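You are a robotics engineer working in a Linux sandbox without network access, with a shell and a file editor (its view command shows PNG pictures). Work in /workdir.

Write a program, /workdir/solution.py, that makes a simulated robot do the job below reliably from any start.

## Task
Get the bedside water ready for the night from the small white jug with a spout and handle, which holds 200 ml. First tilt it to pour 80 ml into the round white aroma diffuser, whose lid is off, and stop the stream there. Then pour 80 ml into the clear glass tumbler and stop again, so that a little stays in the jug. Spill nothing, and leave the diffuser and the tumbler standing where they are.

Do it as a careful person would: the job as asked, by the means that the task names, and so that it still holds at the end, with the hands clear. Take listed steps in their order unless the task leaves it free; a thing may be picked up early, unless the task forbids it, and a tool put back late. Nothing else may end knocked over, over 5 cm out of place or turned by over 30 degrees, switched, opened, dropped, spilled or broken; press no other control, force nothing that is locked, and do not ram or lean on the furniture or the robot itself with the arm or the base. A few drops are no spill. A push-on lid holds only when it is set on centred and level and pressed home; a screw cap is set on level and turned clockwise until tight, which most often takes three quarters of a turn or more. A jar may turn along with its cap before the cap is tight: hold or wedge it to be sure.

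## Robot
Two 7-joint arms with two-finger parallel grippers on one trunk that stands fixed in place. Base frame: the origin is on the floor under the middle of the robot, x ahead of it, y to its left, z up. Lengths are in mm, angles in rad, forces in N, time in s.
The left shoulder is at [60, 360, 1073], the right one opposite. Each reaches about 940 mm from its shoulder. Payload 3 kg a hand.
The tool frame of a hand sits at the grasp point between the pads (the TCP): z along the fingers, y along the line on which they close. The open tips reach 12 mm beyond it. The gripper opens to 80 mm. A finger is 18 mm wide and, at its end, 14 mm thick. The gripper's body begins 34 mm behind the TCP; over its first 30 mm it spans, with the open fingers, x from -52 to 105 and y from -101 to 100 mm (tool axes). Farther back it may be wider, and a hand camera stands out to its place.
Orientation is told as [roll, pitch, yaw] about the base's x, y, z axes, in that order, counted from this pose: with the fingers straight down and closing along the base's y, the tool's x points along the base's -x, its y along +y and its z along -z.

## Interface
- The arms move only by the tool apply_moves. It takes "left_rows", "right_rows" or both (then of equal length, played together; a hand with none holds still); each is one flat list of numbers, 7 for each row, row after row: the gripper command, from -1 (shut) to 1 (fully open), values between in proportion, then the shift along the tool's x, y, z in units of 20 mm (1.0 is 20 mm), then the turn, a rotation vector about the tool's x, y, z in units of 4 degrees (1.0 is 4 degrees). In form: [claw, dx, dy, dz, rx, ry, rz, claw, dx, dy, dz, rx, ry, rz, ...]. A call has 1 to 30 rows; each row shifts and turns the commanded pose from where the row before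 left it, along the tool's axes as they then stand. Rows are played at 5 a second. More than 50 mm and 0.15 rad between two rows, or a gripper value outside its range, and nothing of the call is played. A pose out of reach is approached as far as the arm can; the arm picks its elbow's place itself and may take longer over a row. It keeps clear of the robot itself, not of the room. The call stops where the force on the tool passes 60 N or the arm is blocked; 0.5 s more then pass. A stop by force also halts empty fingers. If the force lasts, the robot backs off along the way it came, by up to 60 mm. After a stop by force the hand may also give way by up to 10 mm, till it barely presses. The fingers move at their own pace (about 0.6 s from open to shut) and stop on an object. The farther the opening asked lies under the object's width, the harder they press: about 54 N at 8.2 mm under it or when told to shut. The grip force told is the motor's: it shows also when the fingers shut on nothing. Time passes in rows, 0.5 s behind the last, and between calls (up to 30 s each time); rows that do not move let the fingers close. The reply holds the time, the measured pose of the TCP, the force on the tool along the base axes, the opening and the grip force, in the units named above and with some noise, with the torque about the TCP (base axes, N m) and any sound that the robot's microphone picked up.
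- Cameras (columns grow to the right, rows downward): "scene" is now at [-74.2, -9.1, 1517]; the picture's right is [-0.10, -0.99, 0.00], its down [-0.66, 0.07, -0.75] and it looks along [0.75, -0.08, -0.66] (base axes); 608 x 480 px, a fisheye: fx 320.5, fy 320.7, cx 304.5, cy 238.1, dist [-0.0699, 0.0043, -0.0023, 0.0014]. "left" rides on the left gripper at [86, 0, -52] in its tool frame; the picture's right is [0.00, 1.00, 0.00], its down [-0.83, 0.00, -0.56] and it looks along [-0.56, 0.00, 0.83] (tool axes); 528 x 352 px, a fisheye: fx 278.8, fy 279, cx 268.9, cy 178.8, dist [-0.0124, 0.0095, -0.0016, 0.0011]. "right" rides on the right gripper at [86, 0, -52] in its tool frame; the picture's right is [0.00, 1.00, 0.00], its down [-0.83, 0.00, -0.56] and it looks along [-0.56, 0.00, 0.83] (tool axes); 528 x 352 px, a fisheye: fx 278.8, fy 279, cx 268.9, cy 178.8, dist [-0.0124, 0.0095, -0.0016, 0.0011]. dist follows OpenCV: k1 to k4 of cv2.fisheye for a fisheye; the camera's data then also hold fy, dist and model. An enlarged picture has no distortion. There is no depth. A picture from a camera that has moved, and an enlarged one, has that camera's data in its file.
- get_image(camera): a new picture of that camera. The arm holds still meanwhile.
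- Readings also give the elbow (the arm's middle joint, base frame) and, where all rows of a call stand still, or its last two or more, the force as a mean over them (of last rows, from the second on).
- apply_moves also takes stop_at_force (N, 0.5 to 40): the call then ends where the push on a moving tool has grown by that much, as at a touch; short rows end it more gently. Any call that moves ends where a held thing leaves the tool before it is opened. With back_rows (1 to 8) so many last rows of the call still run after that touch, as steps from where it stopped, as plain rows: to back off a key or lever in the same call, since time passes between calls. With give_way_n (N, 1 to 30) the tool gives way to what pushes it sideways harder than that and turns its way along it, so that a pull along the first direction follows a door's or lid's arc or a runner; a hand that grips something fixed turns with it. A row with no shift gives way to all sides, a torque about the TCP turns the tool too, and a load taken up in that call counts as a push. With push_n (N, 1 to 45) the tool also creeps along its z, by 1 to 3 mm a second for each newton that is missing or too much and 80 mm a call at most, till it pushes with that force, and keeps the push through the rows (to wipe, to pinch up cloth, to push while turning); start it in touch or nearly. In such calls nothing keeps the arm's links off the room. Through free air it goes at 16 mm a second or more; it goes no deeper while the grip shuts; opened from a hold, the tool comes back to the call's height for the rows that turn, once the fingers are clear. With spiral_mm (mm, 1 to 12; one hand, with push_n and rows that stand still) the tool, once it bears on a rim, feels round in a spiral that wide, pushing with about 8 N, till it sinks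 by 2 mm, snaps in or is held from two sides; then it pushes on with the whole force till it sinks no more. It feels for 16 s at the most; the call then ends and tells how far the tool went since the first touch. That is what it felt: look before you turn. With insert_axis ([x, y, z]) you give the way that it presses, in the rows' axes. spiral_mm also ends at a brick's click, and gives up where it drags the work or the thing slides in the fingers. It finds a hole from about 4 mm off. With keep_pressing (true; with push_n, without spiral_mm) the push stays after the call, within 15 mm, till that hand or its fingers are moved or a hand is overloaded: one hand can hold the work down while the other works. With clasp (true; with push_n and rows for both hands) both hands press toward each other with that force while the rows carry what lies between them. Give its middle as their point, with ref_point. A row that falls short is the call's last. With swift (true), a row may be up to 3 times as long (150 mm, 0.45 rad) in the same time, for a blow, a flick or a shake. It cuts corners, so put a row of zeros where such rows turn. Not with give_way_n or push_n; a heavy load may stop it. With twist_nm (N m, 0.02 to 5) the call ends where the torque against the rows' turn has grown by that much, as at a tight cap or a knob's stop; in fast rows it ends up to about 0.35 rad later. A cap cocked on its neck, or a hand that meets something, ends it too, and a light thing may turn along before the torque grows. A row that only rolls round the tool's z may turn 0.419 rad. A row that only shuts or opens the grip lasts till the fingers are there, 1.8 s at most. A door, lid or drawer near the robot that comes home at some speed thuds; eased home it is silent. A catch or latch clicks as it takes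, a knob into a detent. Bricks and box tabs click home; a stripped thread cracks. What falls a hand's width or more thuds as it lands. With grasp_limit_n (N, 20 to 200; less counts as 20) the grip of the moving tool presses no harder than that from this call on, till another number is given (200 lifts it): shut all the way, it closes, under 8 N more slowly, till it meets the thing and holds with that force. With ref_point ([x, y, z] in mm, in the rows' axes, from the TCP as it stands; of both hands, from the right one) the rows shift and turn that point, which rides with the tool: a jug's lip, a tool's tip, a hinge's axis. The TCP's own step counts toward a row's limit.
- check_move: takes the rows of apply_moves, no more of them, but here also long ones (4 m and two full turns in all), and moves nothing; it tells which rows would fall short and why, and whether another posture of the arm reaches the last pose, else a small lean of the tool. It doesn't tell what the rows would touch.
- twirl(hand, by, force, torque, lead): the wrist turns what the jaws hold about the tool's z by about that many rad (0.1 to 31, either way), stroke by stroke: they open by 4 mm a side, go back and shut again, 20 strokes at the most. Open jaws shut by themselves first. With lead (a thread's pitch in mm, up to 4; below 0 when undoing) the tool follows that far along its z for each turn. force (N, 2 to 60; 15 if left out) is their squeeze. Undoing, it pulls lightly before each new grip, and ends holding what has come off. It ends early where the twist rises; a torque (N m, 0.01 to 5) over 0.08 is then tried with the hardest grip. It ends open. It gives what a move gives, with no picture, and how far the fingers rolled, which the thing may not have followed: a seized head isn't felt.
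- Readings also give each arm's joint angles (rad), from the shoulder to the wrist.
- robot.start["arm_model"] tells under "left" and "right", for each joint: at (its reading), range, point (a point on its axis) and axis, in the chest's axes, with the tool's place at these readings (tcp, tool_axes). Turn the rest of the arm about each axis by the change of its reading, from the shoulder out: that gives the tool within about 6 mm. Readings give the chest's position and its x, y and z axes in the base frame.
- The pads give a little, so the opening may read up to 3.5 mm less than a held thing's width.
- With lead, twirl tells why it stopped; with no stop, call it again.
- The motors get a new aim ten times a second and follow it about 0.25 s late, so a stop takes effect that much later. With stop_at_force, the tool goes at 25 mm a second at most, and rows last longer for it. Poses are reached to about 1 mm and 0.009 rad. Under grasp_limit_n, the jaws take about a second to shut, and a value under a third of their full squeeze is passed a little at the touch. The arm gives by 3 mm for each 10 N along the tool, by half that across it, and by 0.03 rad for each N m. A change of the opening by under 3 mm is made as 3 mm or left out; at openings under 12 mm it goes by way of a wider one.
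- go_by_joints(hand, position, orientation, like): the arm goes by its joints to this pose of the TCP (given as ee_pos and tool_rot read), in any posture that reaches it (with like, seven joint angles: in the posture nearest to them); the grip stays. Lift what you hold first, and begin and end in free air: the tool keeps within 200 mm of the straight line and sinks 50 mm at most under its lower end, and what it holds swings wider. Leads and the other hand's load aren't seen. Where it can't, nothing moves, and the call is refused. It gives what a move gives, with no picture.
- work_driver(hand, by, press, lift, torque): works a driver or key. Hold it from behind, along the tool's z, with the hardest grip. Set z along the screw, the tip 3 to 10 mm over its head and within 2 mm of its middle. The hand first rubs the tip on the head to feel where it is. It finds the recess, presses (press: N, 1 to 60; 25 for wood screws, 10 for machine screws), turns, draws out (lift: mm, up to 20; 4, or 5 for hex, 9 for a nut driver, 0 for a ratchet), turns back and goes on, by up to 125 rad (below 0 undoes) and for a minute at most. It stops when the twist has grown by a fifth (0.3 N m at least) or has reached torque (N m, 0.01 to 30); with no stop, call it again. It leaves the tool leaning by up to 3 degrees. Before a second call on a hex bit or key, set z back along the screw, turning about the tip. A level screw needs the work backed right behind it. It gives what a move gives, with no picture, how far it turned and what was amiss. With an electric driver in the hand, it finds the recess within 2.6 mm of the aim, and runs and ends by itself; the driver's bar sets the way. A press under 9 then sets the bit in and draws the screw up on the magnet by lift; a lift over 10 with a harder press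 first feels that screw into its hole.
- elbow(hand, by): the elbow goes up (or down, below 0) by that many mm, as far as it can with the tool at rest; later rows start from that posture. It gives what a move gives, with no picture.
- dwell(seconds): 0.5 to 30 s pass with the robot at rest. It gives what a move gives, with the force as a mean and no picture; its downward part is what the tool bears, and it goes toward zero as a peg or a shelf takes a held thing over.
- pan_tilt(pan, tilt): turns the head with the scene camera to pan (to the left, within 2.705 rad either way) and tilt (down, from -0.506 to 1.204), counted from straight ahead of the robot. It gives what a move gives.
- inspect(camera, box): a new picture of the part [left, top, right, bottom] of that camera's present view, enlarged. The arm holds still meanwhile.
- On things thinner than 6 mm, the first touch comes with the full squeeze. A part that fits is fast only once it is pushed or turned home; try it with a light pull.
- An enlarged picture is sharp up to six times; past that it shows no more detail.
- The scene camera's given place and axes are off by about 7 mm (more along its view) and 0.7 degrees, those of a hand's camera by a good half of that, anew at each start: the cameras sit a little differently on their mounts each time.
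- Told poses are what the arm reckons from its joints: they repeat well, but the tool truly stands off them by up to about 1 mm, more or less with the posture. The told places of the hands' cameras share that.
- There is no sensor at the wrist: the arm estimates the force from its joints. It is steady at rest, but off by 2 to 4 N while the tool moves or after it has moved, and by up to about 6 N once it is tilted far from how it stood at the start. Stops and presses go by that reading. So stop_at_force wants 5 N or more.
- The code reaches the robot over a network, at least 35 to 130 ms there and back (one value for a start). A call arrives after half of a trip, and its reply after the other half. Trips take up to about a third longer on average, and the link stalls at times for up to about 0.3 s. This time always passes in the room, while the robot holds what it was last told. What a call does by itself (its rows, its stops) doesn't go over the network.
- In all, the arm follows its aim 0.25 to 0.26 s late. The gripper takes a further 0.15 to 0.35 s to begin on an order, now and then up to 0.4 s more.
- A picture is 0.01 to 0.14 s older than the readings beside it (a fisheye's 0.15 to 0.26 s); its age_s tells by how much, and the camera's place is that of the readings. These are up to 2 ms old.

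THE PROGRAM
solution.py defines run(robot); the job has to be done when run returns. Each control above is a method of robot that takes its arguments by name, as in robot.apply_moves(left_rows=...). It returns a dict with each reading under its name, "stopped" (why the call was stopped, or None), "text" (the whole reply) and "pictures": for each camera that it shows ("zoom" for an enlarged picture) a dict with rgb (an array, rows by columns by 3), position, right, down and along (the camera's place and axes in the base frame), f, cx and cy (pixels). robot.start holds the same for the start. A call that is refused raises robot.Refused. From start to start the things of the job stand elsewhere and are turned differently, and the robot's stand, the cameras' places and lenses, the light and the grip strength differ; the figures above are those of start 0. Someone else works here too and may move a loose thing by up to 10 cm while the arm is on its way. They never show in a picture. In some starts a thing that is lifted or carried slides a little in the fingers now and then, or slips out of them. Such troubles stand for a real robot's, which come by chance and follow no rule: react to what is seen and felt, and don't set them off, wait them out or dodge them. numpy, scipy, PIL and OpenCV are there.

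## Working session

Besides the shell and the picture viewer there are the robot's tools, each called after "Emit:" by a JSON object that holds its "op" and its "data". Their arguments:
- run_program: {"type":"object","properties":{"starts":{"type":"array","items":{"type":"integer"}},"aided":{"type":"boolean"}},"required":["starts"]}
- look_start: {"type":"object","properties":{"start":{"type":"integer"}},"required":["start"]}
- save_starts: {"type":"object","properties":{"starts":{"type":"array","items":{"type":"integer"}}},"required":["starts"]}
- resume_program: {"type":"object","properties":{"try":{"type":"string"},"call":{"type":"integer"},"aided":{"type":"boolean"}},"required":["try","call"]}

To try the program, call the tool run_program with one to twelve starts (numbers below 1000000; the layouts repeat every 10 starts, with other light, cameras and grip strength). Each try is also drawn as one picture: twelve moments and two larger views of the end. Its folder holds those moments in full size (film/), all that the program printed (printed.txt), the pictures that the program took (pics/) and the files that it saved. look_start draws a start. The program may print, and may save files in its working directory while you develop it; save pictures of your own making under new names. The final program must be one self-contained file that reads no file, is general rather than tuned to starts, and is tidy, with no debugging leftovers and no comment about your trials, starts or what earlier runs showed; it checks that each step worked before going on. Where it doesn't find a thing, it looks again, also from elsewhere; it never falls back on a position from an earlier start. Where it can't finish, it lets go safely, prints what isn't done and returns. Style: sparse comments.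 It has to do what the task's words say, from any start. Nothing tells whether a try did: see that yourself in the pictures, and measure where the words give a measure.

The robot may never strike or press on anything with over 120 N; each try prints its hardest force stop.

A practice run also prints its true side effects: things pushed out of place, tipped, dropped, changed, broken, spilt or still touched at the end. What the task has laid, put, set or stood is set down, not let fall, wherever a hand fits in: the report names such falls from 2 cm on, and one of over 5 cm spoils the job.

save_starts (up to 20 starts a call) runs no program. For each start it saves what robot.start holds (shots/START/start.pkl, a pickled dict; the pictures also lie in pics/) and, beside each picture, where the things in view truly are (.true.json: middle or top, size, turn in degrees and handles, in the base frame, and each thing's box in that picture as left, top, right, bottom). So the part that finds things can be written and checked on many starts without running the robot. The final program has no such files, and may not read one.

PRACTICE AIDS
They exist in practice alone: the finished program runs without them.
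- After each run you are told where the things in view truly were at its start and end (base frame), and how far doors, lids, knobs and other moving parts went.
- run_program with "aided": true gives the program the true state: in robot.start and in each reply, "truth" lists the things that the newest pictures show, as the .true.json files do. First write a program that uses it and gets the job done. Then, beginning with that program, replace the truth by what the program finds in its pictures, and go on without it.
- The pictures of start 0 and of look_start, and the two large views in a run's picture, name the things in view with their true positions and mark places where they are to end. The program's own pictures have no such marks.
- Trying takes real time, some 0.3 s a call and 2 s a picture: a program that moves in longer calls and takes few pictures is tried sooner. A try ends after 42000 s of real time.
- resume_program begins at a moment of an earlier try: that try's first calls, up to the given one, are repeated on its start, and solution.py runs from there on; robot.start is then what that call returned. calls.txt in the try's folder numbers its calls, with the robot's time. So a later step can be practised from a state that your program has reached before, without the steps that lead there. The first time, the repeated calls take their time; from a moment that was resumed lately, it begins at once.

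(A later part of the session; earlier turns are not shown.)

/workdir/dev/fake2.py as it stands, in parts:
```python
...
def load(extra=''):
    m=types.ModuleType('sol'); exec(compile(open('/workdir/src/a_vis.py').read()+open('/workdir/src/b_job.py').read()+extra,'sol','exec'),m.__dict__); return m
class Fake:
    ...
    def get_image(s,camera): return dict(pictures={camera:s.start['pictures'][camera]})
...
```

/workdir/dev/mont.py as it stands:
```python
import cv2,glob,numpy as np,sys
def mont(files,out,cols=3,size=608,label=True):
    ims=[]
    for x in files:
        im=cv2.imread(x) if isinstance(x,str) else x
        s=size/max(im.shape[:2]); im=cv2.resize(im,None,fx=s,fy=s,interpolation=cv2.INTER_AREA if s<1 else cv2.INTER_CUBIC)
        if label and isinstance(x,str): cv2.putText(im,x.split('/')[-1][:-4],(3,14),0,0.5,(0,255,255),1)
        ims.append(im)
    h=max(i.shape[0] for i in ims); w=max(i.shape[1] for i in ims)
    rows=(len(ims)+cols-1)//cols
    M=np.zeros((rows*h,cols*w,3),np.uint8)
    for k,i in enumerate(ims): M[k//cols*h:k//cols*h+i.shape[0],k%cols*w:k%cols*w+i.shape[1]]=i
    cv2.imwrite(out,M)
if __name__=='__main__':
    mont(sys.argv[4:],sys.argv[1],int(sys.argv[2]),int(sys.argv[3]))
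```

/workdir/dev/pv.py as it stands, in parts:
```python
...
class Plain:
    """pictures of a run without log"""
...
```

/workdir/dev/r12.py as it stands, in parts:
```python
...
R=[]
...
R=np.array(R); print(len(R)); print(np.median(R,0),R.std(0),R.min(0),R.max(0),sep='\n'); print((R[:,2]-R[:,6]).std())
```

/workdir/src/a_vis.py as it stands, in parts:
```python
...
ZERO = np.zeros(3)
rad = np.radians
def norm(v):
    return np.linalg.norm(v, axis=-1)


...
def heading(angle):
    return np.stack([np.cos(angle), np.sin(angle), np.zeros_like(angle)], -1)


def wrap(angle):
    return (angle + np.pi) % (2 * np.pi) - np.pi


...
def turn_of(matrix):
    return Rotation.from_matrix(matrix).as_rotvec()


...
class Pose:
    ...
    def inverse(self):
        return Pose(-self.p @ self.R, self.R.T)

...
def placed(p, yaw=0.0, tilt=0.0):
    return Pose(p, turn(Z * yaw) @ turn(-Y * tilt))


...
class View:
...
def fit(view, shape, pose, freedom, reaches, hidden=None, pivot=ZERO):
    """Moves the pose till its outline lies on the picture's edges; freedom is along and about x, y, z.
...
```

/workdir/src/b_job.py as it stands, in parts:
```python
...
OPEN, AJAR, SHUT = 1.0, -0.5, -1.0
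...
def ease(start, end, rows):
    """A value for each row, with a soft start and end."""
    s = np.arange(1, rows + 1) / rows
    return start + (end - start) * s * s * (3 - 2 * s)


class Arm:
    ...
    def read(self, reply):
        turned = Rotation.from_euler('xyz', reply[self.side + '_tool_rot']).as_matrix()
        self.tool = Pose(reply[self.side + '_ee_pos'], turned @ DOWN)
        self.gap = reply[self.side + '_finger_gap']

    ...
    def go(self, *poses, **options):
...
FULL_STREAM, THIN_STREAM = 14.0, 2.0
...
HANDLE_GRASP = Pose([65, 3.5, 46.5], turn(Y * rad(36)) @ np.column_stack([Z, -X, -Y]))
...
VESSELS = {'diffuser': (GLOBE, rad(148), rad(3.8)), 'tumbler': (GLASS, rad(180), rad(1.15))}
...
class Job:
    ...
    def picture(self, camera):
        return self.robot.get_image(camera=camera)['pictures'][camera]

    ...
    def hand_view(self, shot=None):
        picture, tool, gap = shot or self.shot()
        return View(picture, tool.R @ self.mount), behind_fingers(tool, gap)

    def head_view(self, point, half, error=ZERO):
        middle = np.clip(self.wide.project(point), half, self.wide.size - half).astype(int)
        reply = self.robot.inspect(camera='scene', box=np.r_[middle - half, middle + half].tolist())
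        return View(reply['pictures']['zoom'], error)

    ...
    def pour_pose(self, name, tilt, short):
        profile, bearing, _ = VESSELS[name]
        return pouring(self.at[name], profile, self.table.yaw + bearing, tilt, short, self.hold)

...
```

View /tmp/m.png

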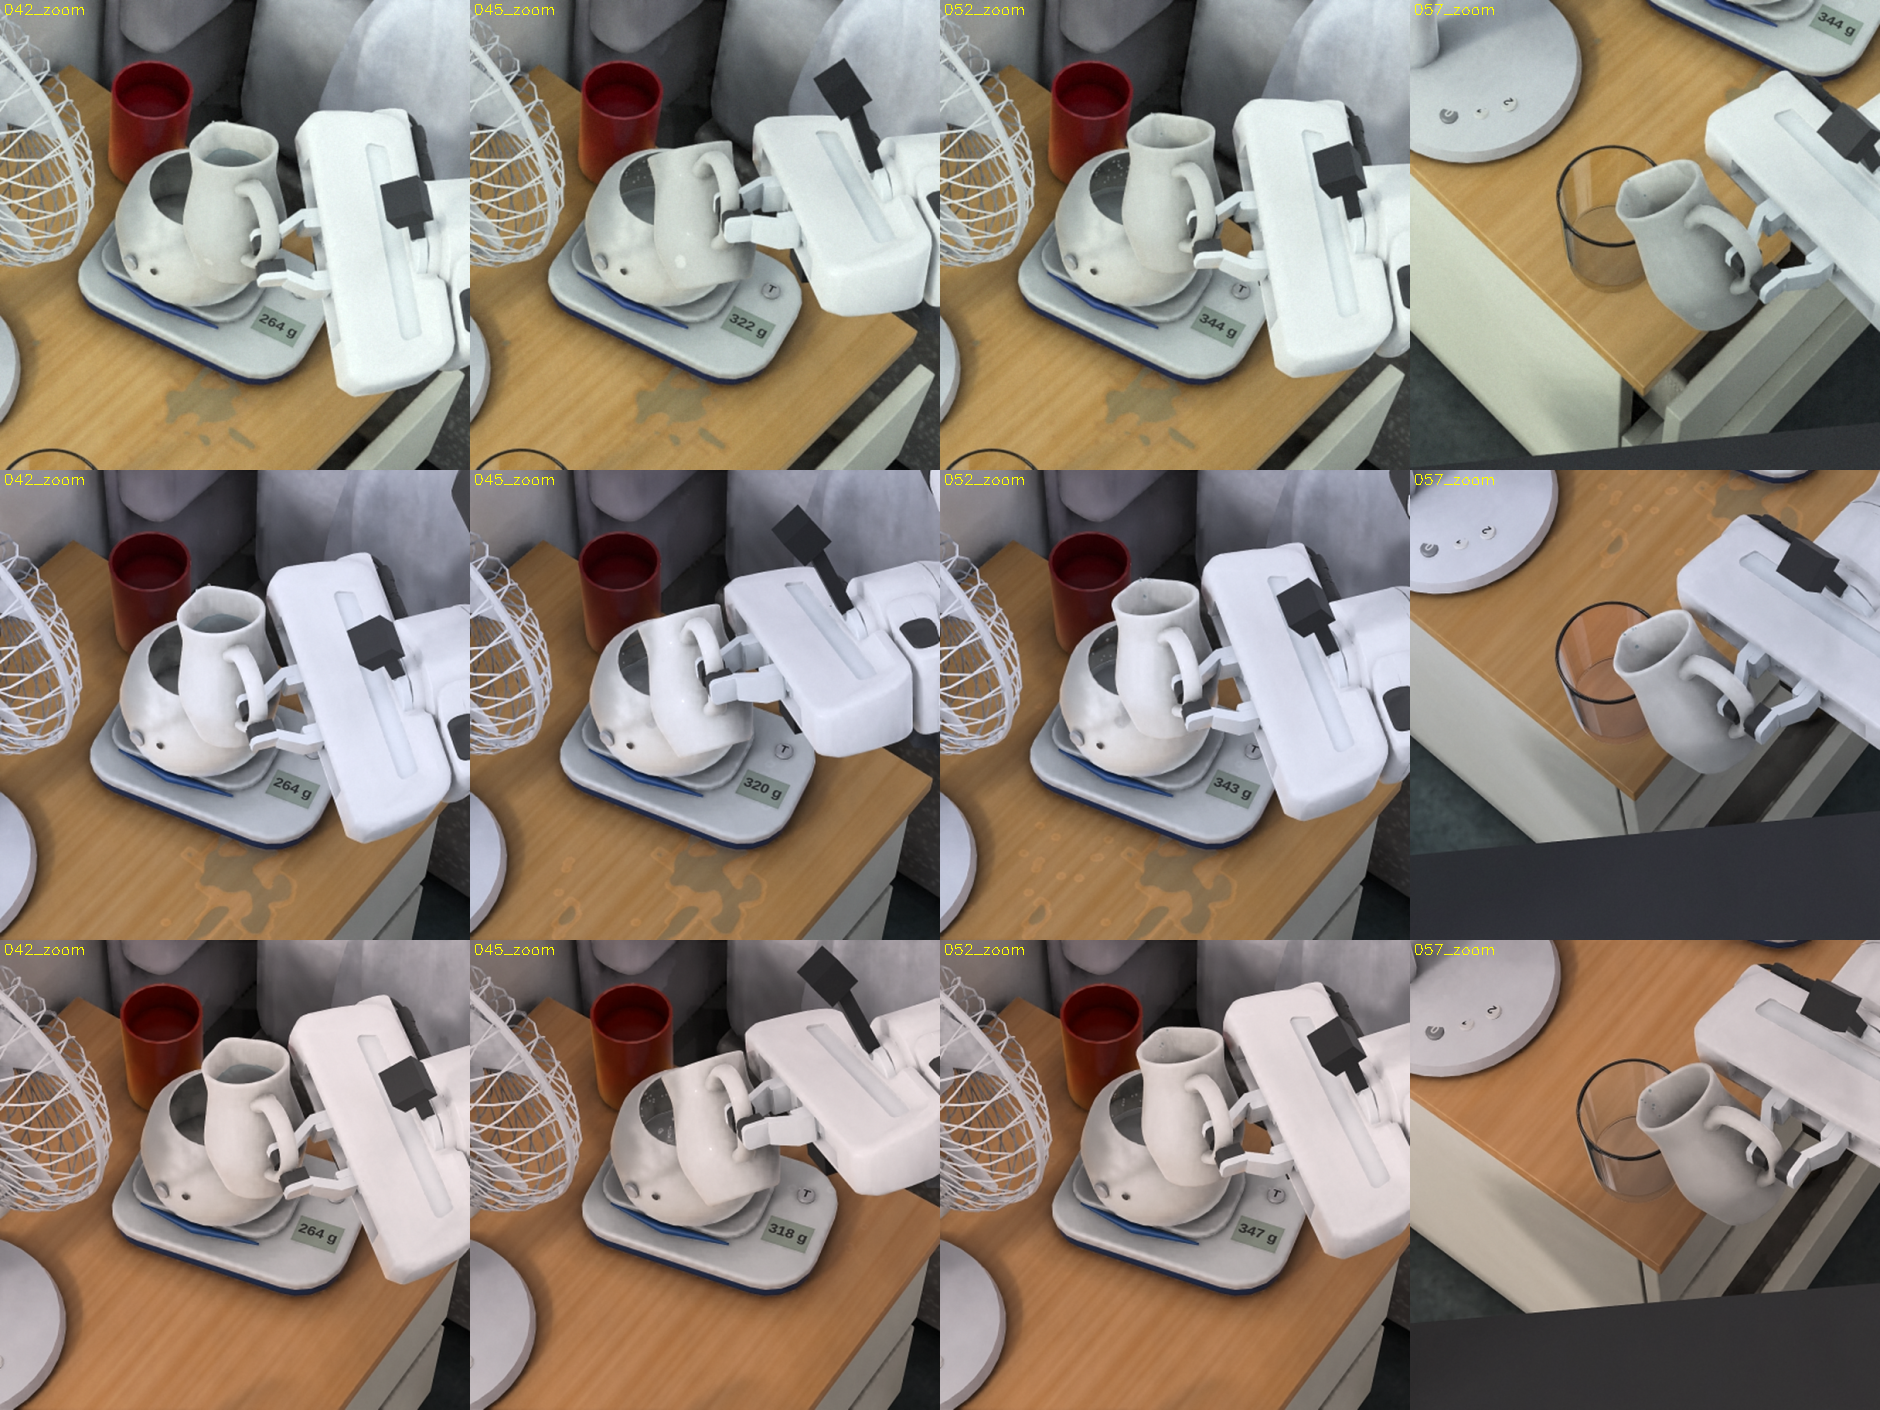

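```bash
cd /workdir && ls runs/022_start44/pics/*_right.png | sed -n 3,11p; python dev/mont.py /tmp/m.png 3 560 $(ls runs/022_start44/pics/*_right.png | sed -n '3p;4p;5p;6p;8p;9p') runs/022_start48/pics/039_right.png runs/022_start48/pics/043_zoom.png runs/022_start46/pics/038_right.png; ls runs/022_start48/pics/*zoom.png
```

```text
runs/022_start44/pics/014_right.png
runs/022_start44/pics/017_right.png
runs/022_start44/pics/025_right.png
runs/022_start44/pics/031_right.png
runs/022_start44/pics/034_right.png
runs/022_start44/pics/036_right.png
runs/022_start44/pics/038_right.png
runs/022_start44/pics/041_right.png
runs/022_start44/pics/044_right.png
runs/022_start48/pics/008_zoom.png
runs/022_start48/pics/043_zoom.png
runs/022_start48/pics/046_zoom.png
runs/022_start48/pics/050_zoom.png
runs/022_start48/pics/053_zoom.png
runs/022_start48/pics/058_zoom.png
runs/022_start48/pics/070_zoom.png
```

View /tmp/m.png

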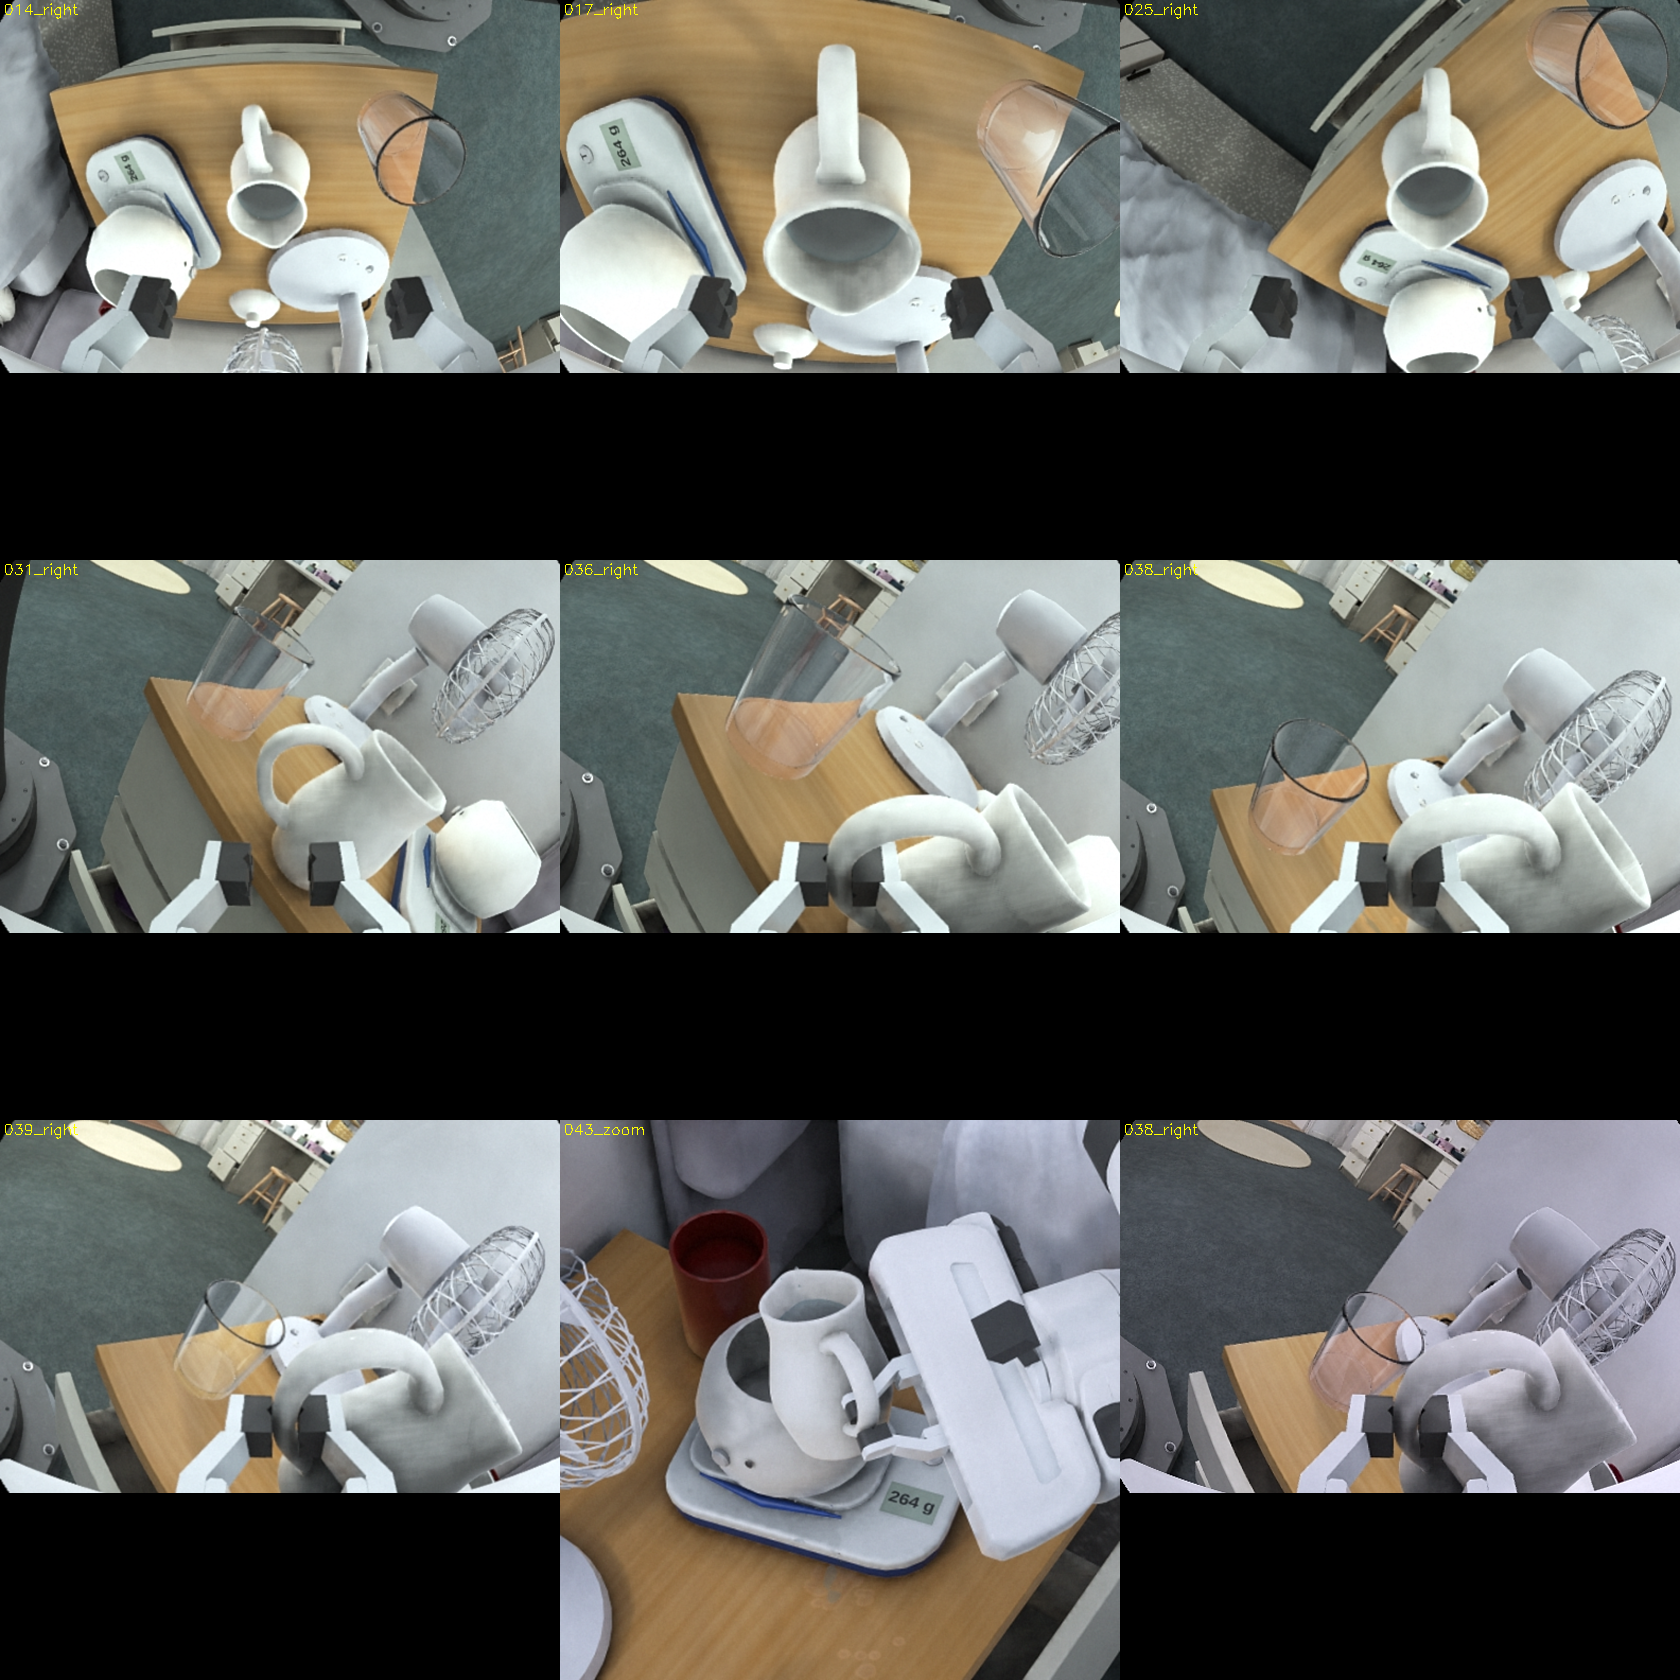

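```bash
cd /workdir && cat > dev/s3.py <<'E'
import sys,glob,cv2
from mont import mont
ims=[]
for d in sys.argv[1:]:
    for r in sorted(glob.glob(f'/workdir/runs/{d}*')):
        z=sorted(glob.glob(r+'/pics/*_zoom.png')); z=[f for f in z if int(f[-12:-9])>30]
        if not z: continue
        im=cv2.imread(z[0]); im=cv2.resize(im,(480,480))[250:,40:]
        cv2.putText(im,r.split('/')[-1],(3,14),0,0.5,(0,0,255),1); ims.append(im)
import numpy as np
while len(ims)%4: ims.append(ims[0]*0)
cv2.imwrite('/tmp/m.png',np.vstack([np.hstack(ims[i:i+4]) for i in range(0,len(ims),4)]))
E
cd dev && python s3.py 014 016
```

```text
(no output)
```

View /tmp/m.png

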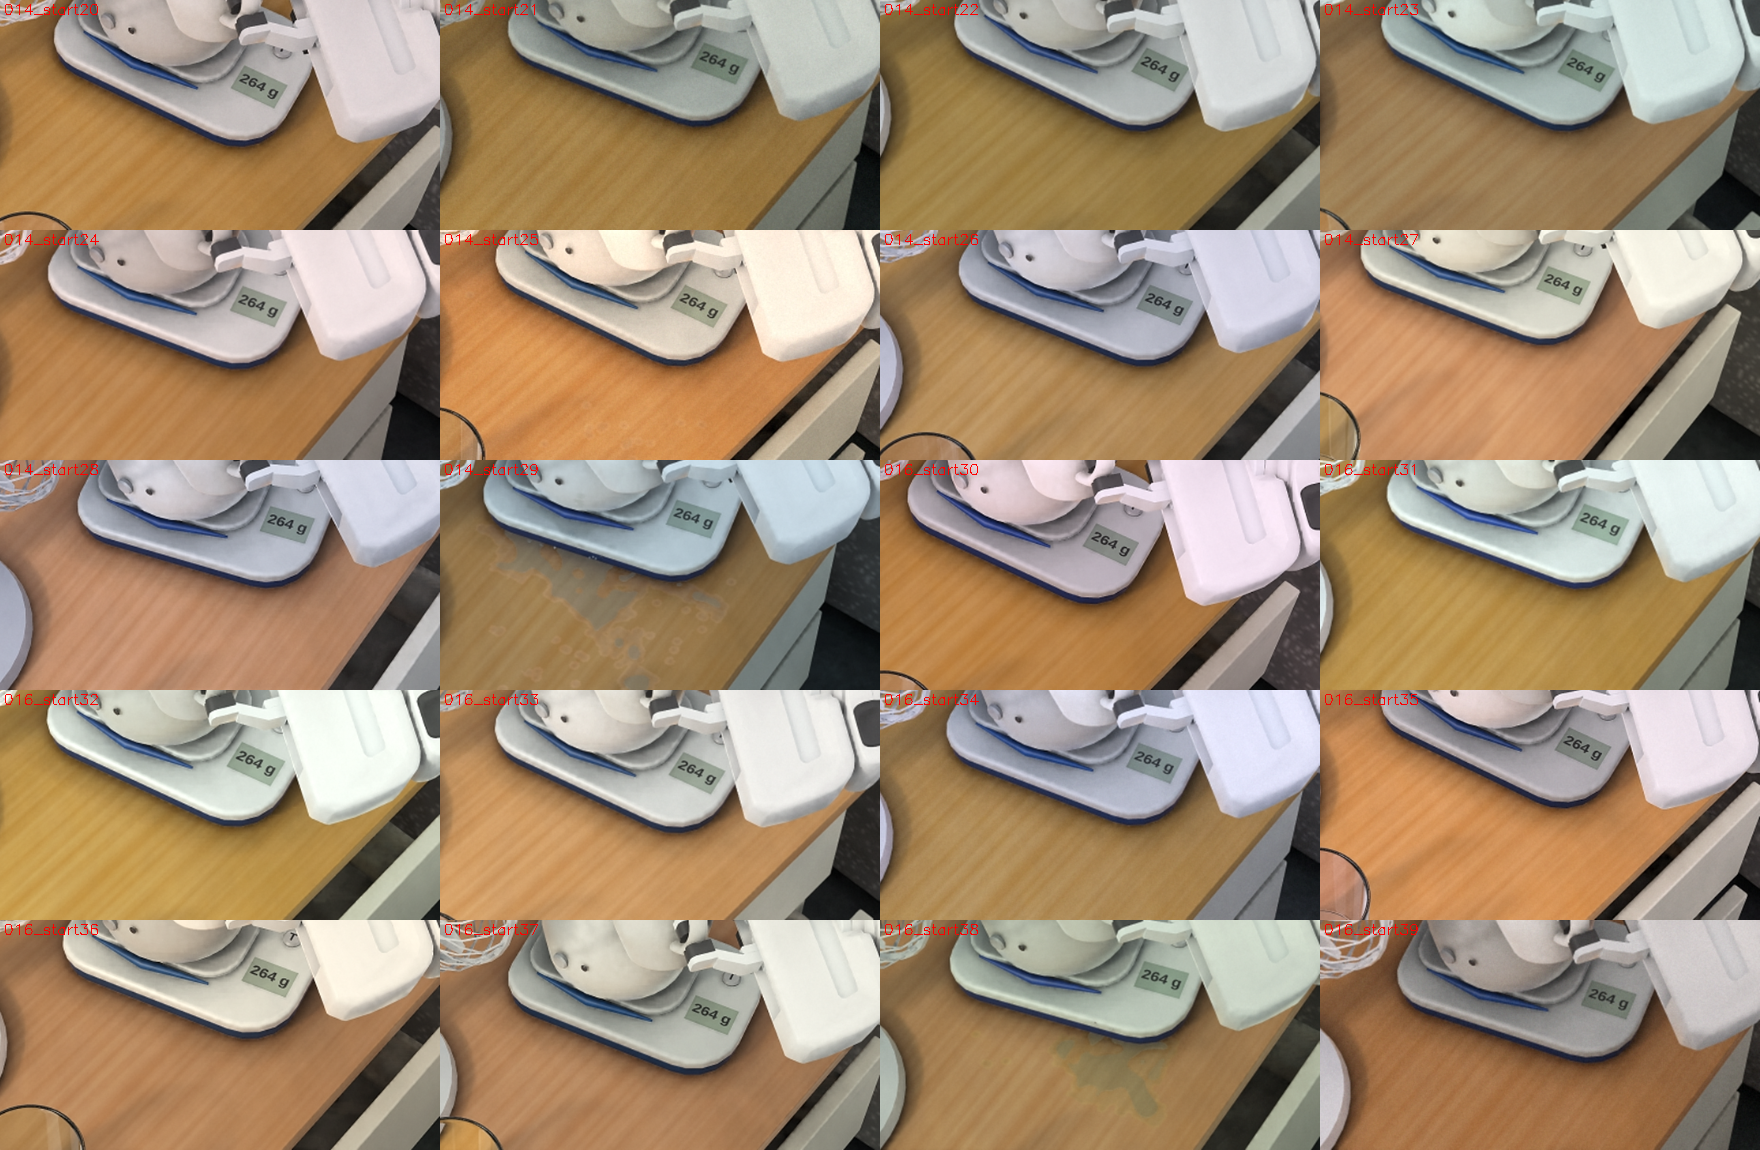

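```bash
cd /workdir && cat > dev/s4.py <<'E'
from pv import *
for s in (40,44,46,47,48):
    print(s,Plain(f'022_start{s}').mount.round(2).tolist(), {t['name']:(t['centre'],t.get('foot_top_z')) for t in json.load(open(glob.glob(f'/workdir/shots/{s}/pics/*scene.true.json')[0])) if t['name'] in('tumbler','aroma diffuser')})
E
cd dev; OMP_NUM_THREADS=1 python s4.py; cd ..; for s in 40 44 46 47 48; do echo $s $(sed -n 24,33p runs/022_start$s/calls.txt | tr '\n' ';'); done; python - <<'E'
import json,glob
print([t for t in json.load(open(glob.glob('/workdir/shots/40/pics/*scene.true.json')[0])) if 'jug' in t['name']])
E
```

```text
40 24 48.7 s apply_moves;25 48.7 s get_image;26 52.6 s apply_moves;27 52.6 s get_image;28 54.2 s apply_moves;29 54.3 s get_image;30 56.7 s apply_moves;31 56.8 s get_image;32 59.2 s apply_moves;33 59.3 s get_image;
44 24 44.6 s apply_moves;25 44.8 s get_image;26 48.7 s apply_moves;27 48.9 s get_image;28 50.5 s apply_moves;29 50.7 s get_image;30 53.2 s apply_moves;31 53.3 s get_image;32 55.9 s apply_moves;33 56.0 s get_image;
46 24 49.8 s apply_moves;25 49.8 s get_image;26 53.7 s apply_moves;27 53.8 s get_image;28 55.4 s apply_moves;29 55.5 s get_image;30 57.9 s apply_moves;31 58.1 s get_image;32 58.2 s get_image;33 61.4 s apply_moves;
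47 24 48.8 s apply_moves;25 48.9 s get_image;26 52.8 s apply_moves;27 52.8 s get_image;28 54.4 s apply_moves;29 54.5 s get_image;30 56.9 s apply_moves;31 57.0 s get_image;32 59.4 s apply_moves;33 59.5 s get_image;
48 24 51.1 s apply_moves;25 51.2 s get_image;26 55.2 s apply_moves;27 55.4 s get_image;28 57.1 s apply_moves;29 57.2 s get_image;30 59.8 s apply_moves;31 59.9 s get_image;32 62.5 s apply_moves;33 62.6 s get_image;Traceback (most recent call last):
  File "/workdir/dev/s4.py", line 3, in <module>
    print(s,Plain(f'022_start{s}').mount.round(2).tolist(), {t['name']:(t['centre'],t.get('foot_top_z')) for t in json.load(open(glob.glob(f'/workdir/shots/{s}/pics/*scene.true.json')[0])) if t['name'] in('tumbler','aroma diffuser')})
                                                                                                                                                                                                ~^^^^^^^^
TypeError: string indices must be integers, not 'str'
Traceback (most recent call last):
  File "<stdin>", line 2, in <module>
TypeError: string indices must be integers, not 'str'
```

```bash
cd /workdir && head -c 900 shots/40/pics/*scene.true.json; echo; cat > dev/s4.py <<'E'
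from pv import *
K={}
for s in (40,44,46,47,48):
    J=json.load(open(glob.glob(f'/workdir/shots/{s}/pics/*scene.true.json')[0])); L=[v for v in J.values() if isinstance(v,list) and v and isinstance(v[0],dict)][0]
    T={t['name']:t for t in L}
    K[s]=dict(d=T['aroma diffuser']['centre'][:2],t=T['tumbler']['centre'][:2],z=T['tumbler']['foot_top_z'][0],mount=Plain(f'022_start{s}').mount.round(2).tolist())
print(K)
E
cd dev; OMP_NUM_THREADS=1 python s4.py
```

```text
{"time_s": 0.0, "things": [{"name": "milk jug", "centre": [459.0, -158.0, 550.0], "size": [115.0, 75.0, 100.0], "yaw": 40.0, "tilt": 0, "foot_top_z": [500.0, 600.0], "handles": [[500.0, -124.0, 564.0]], "box": [233, 171, 267, 202]}, {"name": "aroma diffuser", "centre": [634.0, -213.0, 576.0], "size": [128.0, 125.0, 90.0], "yaw": -140.0, "tilt": 0, "foot_top_z": [531.0, 621.0], "box": [224, 124, 260, 159]}, {"name": "tumbler", "centre": [390.0, -72.0, 546.0], "size": [80.0, 78.0, 92.0], "yaw": 136.0, "tilt": 0, "foot_top_z": [500.0, 592.0], "box": [221, 196, 248, 228]}, {"name": "fan head", "centre": [614.0, -18.0, 722.0], "handles": [[626.0, -32.0, 838.0]], "moves": "turns", "axis": [-0.77, -0.64, 0.0], "pivot": [565.0, 41.0, 690.0], "now": -0.0, "shut_open": [0.0, 25.0], "box": [151, 106, 222, 182]}, {"name": "fan rotor", "centre": [626.0, -32.0, 722.0], "moves": "turns", "axis": [0.64,
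{40: {'d': [634.0, -213.0], 't': [390.0, -72.0], 'z': 500.0, 'mount': [-3.71, -2.75, 4.3]}, 44: {'d': [638.0, -62.0], 't': [347.0, 34.0], 'z': 501.0, 'mount': [0.24, 0.7, 1.23]}, 46: {'d': [662.0, -66.0], 't': [419.0, 58.0], 'z': 503.0, 'mount': [1.58, -1.28, -3.1]}, 47: {'d': [663.0, -160.0], 't': [438.0, -8.0], 'z': 492.0, 'mount': [4.91, 0.61, 1.09]}, 48: {'d': [653.0, 11.0], 't': [384.0, 110.0], 'z': 492.0, 'mount': [1.2, -0.66, -3.35]}}
```

```bash
cd /workdir && cat > dev/z_state2.py <<'E'


_F=open('trace.txt','w')
def _truth(r): return {t['name']:t for t in r.get('truth') or []}
_KNOWN={40: {'d': [634.0, -213.0], 't': [390.0, -72.0], 'z': 500.0, 'mount': [-3.71, -2.75, 4.3]}, 44: {'d': [638.0, -62.0], 't': [347.0, 34.0], 'z': 501.0, 'mount': [0.24, 0.7, 1.23]}, 46: {'d': [662.0, -66.0], 't': [419.0, 58.0], 'z': 503.0, 'mount': [1.58, -1.28, -3.1]}, 47: {'d': [663.0, -160.0], 't': [438.0, -8.0], 'z': 492.0, 'mount': [4.91, 0.61, 1.09]}, 48: {'d': [653.0, 11.0], 't': [384.0, 110.0], 'z': 492.0, 'mount': [1.2, -0.66, -3.35]}}
def _state(robot):
    j=Job(robot); T=_truth(robot.get_image(camera='right'))
    K=min(_KNOWN.values(),key=lambda k:norm(np.array(k['t'])-T['tumbler']['centre'][:2]))
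    j.mount=np.array(K['mount']); z=K['z']
    g=j.arm.tool*HANDLE_GRASP.inverse(); j.at={'diffuser':placed([*K['d'],z]),'tumbler':placed([*K['t'],z]),'jug':placed([*g.p[:2],z],g.yaw)}
    j.table=placed(j.at['jug'].p,g.yaw-rad(135))*Pose(-41*X)
    j.arm.claw=SHUT if j.arm.gap<14 else AJAR
    j.hold=HANDLE_GRASP.inverse(); j.head_error=dict.fromkeys(VESSELS,ZERO)
    return j
def _look(j,tag):
    r=j.robot.get_image(camera='right'); t=_truth(r).get('milk jug',{}); T=j.arm.tool
    v,hid=j.hand_view((r['pictures']['right'],T,j.arm.gap)); HG=HANDLE_GRASP
    G=[T*j.hold]+[T*Pose([dx,0,0])*HG.inverse()*placed(HG.p,0,rad(sl))*Pose(-HG.p) for dx,sl in product((-4,0,4,8),(-5,0,5,10))]
    jug,q=max((fit(v,held_jug_shape,g,[3,3,3,.1,.1,.1],(8,5,3,1.5,1,.7),hid,HG.p) for g in G),key=lambda f:f[1])
    j.hold=T.inverse()*jug; g=j.hold.inverse()
    print(tag,r['clock'],'q',round(q,2),'tilt',round(np.degrees(jug.tilt),1),'seat',g.p.round(1),'rot',np.degrees(turn_of(g.R@HG.R.T)).round(1),'gap',j.arm.gap,'true',t.get('centre'),t.get('tilt'),t.get('yaw'))
    return jug
E
cat > dev/z_x3.py <<'E'
LEAN=-15
def run(robot):
    j=_state(robot); start=_look(j,'start'); stand=placed(start.p,start.yaw); B=36*Z
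    def at(p,yaw,tilt): return placed(p,yaw,tilt)*Pose(-B)*j.hold.inverse()
    L=rad(LEAN)
    j.arm.go(*(at(stand(B)+h*Z,stand.yaw,L*np.sin(np.pi/2*min(1,h/(-3.8*LEAN)))) for h in ease(0,105,10)),step=49)
    a=_look(j,'lifted')
    ready=j.pour_pose('diffuser',rad(19),FULL_STREAM); goal=ready(B)+8*heading(ready.yaw)+8*Z
    j.arm.go(*(at(a(B)+s*(goal-a(B)),a.yaw+s*wrap(ready.yaw-a.yaw),L) for s in ease(0,1,9)),step=49)
    _look(j,'there')
    j.wide=View(j.picture('scene')); j.head_view(j.at['jug'].p+50*Z,50)
E
cat src/a_vis.py src/b_job.py dev/z_state2.py dev/z_x3.py > solution.py; python -c "import ast;ast.parse(open('solution.py').read())"
```

```text
(no output)
```

Emit:
{"op": "resume_program", "data": {"try": "022_start47", "call": 29, "aided": true}}

```text
start 47: the program crashed; ended at 55 s after 2 calls; force stops 0; side effects: milk jug is still touched; picture: runs/027_start47/film.png
truly, at the start (base frame, mm): milk jug middle [483.0, -121.0, 542.0], turned 45.0 degrees; aroma diffuser middle [663.0, -160.0, 568.0], turned -135.0 degrees; tumbler middle [438.0, -8.0, 538.0], turned 129.0 degrees; fan head middle [625.0, 32.0, 714.0], turned to -0.0 degrees (shut 0.0, open 25.0); fan rotor middle [638.0, 19.0, 714.0], turned to -0.0 degrees (shut 0.0, open 360.0); desk fan plug middle [635.0, 221.0, 583.0], turned -45.0 degrees; desk fan middle [569.0, 71.0, 581.0], turned 45.0 degrees; fan off button middle [513.0, 85.0, 515.0], slid to -0.0 (shut 0.0, open 3.0); fan low button middle [516.0, 60.0, 515.0], slid to -0.0 (shut 0.0, open 3.0); fan high button middle [523.0, 39.0, 515.0], slid to -0.0 (shut 0.0, open 3.0); desk fan cord middle [599.0, 196.0, 509.0]; diffuser lid middle [711.0, 49.0, 512.0], turned -135.0 degrees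; parcel scale tare button middle [633.0, -252.0, 516.0], slid to -0.0 (shut 0.0, open 3.0)
truly, at the end (base frame, mm): milk jug middle [446.0, -174.0, 542.0], turned -180.0 degrees; aroma diffuser middle [663.0, -160.0, 568.0], turned -135.0 degrees; tumbler middle [438.0, -8.0, 538.0], turned 129.0 degrees; coin middle [470.0, -136.0, 346.0], turned -111.0 degrees; coin middle [499.0, -163.0, 346.0], turned -28.0 degrees; top bedside drawer middle [541.0, -134.0, 375.0], slid to 33.0 (shut 0.0, open 292.0); parcel scale middle [645.0, -175.0, 508.0], turned -121.0 degrees; fan high button middle [523.0, 39.0, 515.0], slid to -0.0 (shut 0.0, open 3.0); fan low button middle [516.0, 60.0, 515.0], slid to -0.0 (shut 0.0, open 3.0); fan off button middle [513.0, 85.0, 515.0], slid to -0.0 (shut 0.0, open 3.0); desk fan middle [569.0, 71.0, 581.0], turned 45.0 degrees; fan head middle [625.0, 32.0, 714.0], turned to -0.0 degrees (shut 0.0, open 25.0); fan rotor middle [638.0, 19.0, 714.0], turned to -0.0 degrees (shut 0.0, open 360.0); middle bedside drawer middle [567.0, -108.0, 231.0], slid to 0.0 (shut 0.0, open 292.0); diffuser lid middle [711.0, 49.0, 512.0], turned -135.0 degrees; jar candle middle [795.0, -132.0, 540.0], turned -135.0 degrees
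truly, parts that move: fan head turns from 0 (shut) to 25 (open) degrees: -0 at the start, -0 to -0 on the way, -0 at the end; fan rotor turns from 0 (shut) to 360 (open) degrees: -0 at the start, -0 to -0 on the way, -0 at the end; fan off button slides from 0 (shut) to 3 (open) mm: -0 at the start, -0 to -0 on the way, -0 at the end; fan low button slides from 0 (shut) to 3 (open) mm: -0 at the start, -0 to -0 on the way, -0 at the end; fan high button slides from 0 (shut) to 3 (open) mm: -0 at the start, -0 to -0 on the way, -0 at the end; parcel scale tare button slides from 0 (shut) to 3 (open) mm: -0 at the start, -0 to -0 on the way, -0 at the end; top bedside drawer slides from 0 (shut) to 292 (open) mm: 33 at the start, 33 to 33 on the way, 33 at the end; middle bedside drawer slides from 0 (shut) to 292 (open) mm: 0 at the start, 0 to 0 on the way, 0 at the end
Traceback (most recent call last):
  File "solution.py", line 1053, in run
    j=_state(robot); start=_look(j,'start'); stand=placed(start.p,start.yaw); B=36*Z
                           ~~~~~^^^^^^^^^^^
  File "solution.py", line 1049, in _look
    print(tag,r['clock'],'q',round(q,2),'tilt',round(np.degrees(jug.tilt),1),'seat',g.p.round(1),'rot',np.degrees(turn_of(g.R@HG.R.T)).round(1),'gap',j.arm.gap,'true',t.get('centre'),t.get('tilt'),t.get('yaw'))
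              ~^^^^^^^^^
KeyError: 'clock'
```

Emit:
{"op": "resume_program", "data": {"try": "022_start44", "call": 29, "aided": true}}

```text
start 44: the program crashed; ended at 51 s after 2 calls; force stops 0; side effects: milk jug is still touched; picture: runs/028_start44/film.png
truly, at the start (base frame, mm): milk jug middle [452.0, -38.0, 551.0], turned -125.0 degrees; aroma diffuser middle [638.0, -62.0, 577.0], turned -134.0 degrees; tumbler middle [347.0, 34.0, 547.0], turned 46.0 degrees; fan head middle [597.0, 129.0, 723.0], turned to -0.0 degrees (shut 0.0, open 25.0); fan rotor middle [610.0, 116.0, 723.0], turned to -0.0 degrees (shut 0.0, open 360.0); desk fan plug middle [604.0, 319.0, 592.0], turned -44.0 degrees; desk fan middle [541.0, 167.0, 590.0], turned 46.0 degrees; fan off button middle [484.0, 180.0, 524.0], slid to -0.0 (shut 0.0, open 3.0); fan low button middle [488.0, 155.0, 524.0], slid to -0.0 (shut 0.0, open 3.0); desk fan cord middle [568.0, 293.0, 518.0]; fan high button middle [495.0, 134.0, 524.0], slid to -0.0 (shut 0.0, open 3.0); diffuser lid middle [682.0, 148.0, 521.0], turned -134.0 degrees; parcel scale tare button middle [610.0, -155.0, 525.0], slid to -0.0 (shut 0.0, open 3.0); parcel scale middle [620.0, -77.0, 517.0], turned -120.0 degrees
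truly, at the end (base frame, mm): milk jug middle [421.0, -81.0, 551.0], turned -179.0 degrees; aroma diffuser middle [638.0, -62.0, 577.0], turned -134.0 degrees; tumbler middle [347.0, 34.0, 547.0], turned 46.0 degrees; top bedside drawer middle [539.0, -15.0, 384.0], slid to 0.0 (shut 0.0, open 292.0); parcel scale middle [620.0, -77.0, 517.0], turned -120.0 degrees; fan high button middle [495.0, 134.0, 524.0], slid to -0.0 (shut 0.0, open 3.0); fan low button middle [488.0, 155.0, 524.0], slid to -0.0 (shut 0.0, open 3.0); fan off button middle [484.0, 180.0, 524.0], slid to -0.0 (shut 0.0, open 3.0); desk fan middle [541.0, 167.0, 590.0], turned 46.0 degrees; fan head middle [597.0, 129.0, 723.0], turned to -0.0 degrees (shut 0.0, open 25.0); fan rotor middle [610.0, 116.0, 723.0], turned to -0.0 degrees (shut 0.0, open 360.0); middle bedside drawer middle [541.0, -12.0, 240.0], slid to 0.0 (shut 0.0, open 292.0); diffuser lid middle [682.0, 148.0, 521.0], turned -134.0 degrees; jar candle middle [770.0, -32.0, 549.0], turned -134.0 degrees; desk fan cord middle [568.0, 293.0, 518.0]
truly, parts that move: fan head turns from 0 (shut) to 25 (open) degrees: -0 at the start, -0 to -0 on the way, -0 at the end; fan rotor turns from 0 (shut) to 360 (open) degrees: -0 at the start, -0 to -0 on the way, -0 at the end; fan off button slides from 0 (shut) to 3 (open) mm: -0 at the start, -0 to -0 on the way, -0 at the end; fan low button slides from 0 (shut) to 3 (open) mm: -0 at the start, -0 to -0 on the way, -0 at the end; fan high button slides from 0 (shut) to 3 (open) mm: -0 at the start, -0 to -0 on the way, -0 at the end; parcel scale tare button slides from 0 (shut) to 3 (open) mm: -0 at the start, -0 to -0 on the way, -0 at the end; top bedside drawer slides from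 0 (shut) to 292 (open) mm: 0 at the start, 0 to 0 on the way, 0 at the end; middle bedside drawer slides from 0 (shut) to 292 (open) mm: 0 at the start, 0 to 0 on the way, 0 at the end
Traceback (most recent call last):
  File "solution.py", line 1053, in run
    j=_state(robot); start=_look(j,'start'); stand=placed(start.p,start.yaw); B=36*Z
                           ~~~~~^^^^^^^^^^^
  File "solution.py", line 1049, in _look
    print(tag,r['clock'],'q',round(q,2),'tilt',round(np.degrees(jug.tilt),1),'seat',g.p.round(1),'rot',np.degrees(turn_of(g.R@HG.R.T)).round(1),'gap',j.arm.gap,'true',t.get('centre'),t.get('tilt'),t.get('yaw'))
              ~^^^^^^^^^
KeyError: 'clock'
```

Emit:
{"op": "resume_program", "data": {"try": "022_start40", "call": 29, "aided": true}}

```text
start 40: the program crashed; ended at 54 s after 2 calls; force stops 0; side effects: milk jug is still touched; picture: runs/029_start40/film.png
truly, at the start (base frame, mm): milk jug middle [459.0, -158.0, 550.0], turned 40.0 degrees; aroma diffuser middle [634.0, -213.0, 576.0], turned -140.0 degrees; tumbler middle [390.0, -72.0, 546.0], turned 136.0 degrees; fan head middle [614.0, -18.0, 722.0], turned to -0.0 degrees (shut 0.0, open 25.0); fan rotor middle [626.0, -32.0, 722.0], turned to -0.0 degrees (shut 0.0, open 360.0); desk fan plug middle [642.0, 169.0, 590.0], turned -50.0 degrees; desk fan middle [563.0, 25.0, 589.0], turned 40.0 degrees; fan off button middle [508.0, 45.0, 523.0], slid to -0.0 (shut 0.0, open 3.0); desk fan cord middle [604.0, 147.0, 517.0]; fan high button middle [514.0, -2.0, 523.0], slid to -0.0 (shut 0.0, open 3.0); aroma diffuser power button middle [601.0, -157.0, 576.0], slid to -0.0 (shut 0.0, open 3.0); diffuser lid middle [701.0, -9.0, 520.0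], turned -140.0 degrees; parcel scale tare button middle [596.0, -302.0, 524.0], slid to -0.0 (shut 0.0, open 3.0)
truly, at the end (base frame, mm): milk jug middle [415.0, -210.0, 550.0], turned 174.0 degrees; aroma diffuser middle [634.0, -213.0, 576.0], turned -140.0 degrees; tumbler middle [390.0, -72.0, 546.0], turned 136.0 degrees; coin middle [438.0, -177.0, 353.0], turned -116.0 degrees; coin middle [464.0, -206.0, 353.0], turned -33.0 degrees; top bedside drawer middle [509.0, -181.0, 383.0], slid to 41.3 (shut 0.0, open 292.0); aroma diffuser power button middle [601.0, -157.0, 576.0], slid to -0.0 (shut 0.0, open 3.0); parcel scale middle [615.0, -226.0, 516.0], turned -126.0 degrees; fan high button middle [514.0, -2.0, 523.0], slid to -0.0 (shut 0.0, open 3.0); fan off button middle [508.0, 45.0, 523.0], slid to -0.0 (shut 0.0, open 3.0); desk fan middle [563.0, 25.0, 589.0], turned 40.0 degrees; fan head middle [614.0, -18.0, 722.0], turned to -0.0 degrees (shut 0.0, open 25.0); fan rotor middle [626.0, -32.0, 722.0], turned to -0.0 degrees (shut 0.0, open 360.0); middle bedside drawer middle [543.0, -153.0, 239.0], slid to 0.0 (shut 0.0, open 292.0); diffuser lid middle [701.0, -9.0, 520.0], turned -140.0 degrees; jar candle middle [769.0, -197.0, 548.0], turned -140.0 degrees
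truly, parts that move: fan head turns from 0 (shut) to 25 (open) degrees: -0 at the start, -0 to -0 on the way, -0 at the end; fan rotor turns from 0 (shut) to 360 (open) degrees: -0 at the start, -0 to -0 on the way, -0 at the end; fan off button slides from 0 (shut) to 3 (open) mm: -0 at the start, -0 to -0 on the way, -0 at the end; fan high button slides from 0 (shut) to 3 (open) mm: -0 at the start, -0 to -0 on the way, -0 at the end; aroma diffuser power button slides from 0 (shut) to 3 (open) mm: -0 at the start, -0 to -0 on the way, -0 at the end; parcel scale tare button slides from 0 (shut) to 3 (open) mm: -0 at the start, -0 to -0 on the way, -0 at the end; top bedside drawer slides from 0 (shut) to 292 (open) mm: 41.3 at the start, 41.3 to 41.3 on the way, 41.3 at the end; middle bedside drawer slides from 0 (shut) to 292 (open) mm: 0 at the start, 0 to 0 on the way, 0 at the end
Traceback (most recent call last):
  File "solution.py", line 1053, in run
    j=_state(robot); start=_look(j,'start'); stand=placed(start.p,start.yaw); B=36*Z
                           ~~~~~^^^^^^^^^^^
  File "solution.py", line 1049, in _look
    print(tag,r['clock'],'q',round(q,2),'tilt',round(np.degrees(jug.tilt),1),'seat',g.p.round(1),'rot',np.degrees(turn_of(g.R@HG.R.T)).round(1),'gap',j.arm.gap,'true',t.get('centre'),t.get('tilt'),t.get('yaw'))
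              ~^^^^^^^^^
KeyError: 'clock'
```

```bash
cd /workdir && sed -i "s/print(tag,r\['clock'\],/print(tag,/" dev/z_state2.py && cat src/a_vis.py src/b_job.py dev/z_state2.py dev/z_x3.py > solution.py
```

```text
(no output)
```

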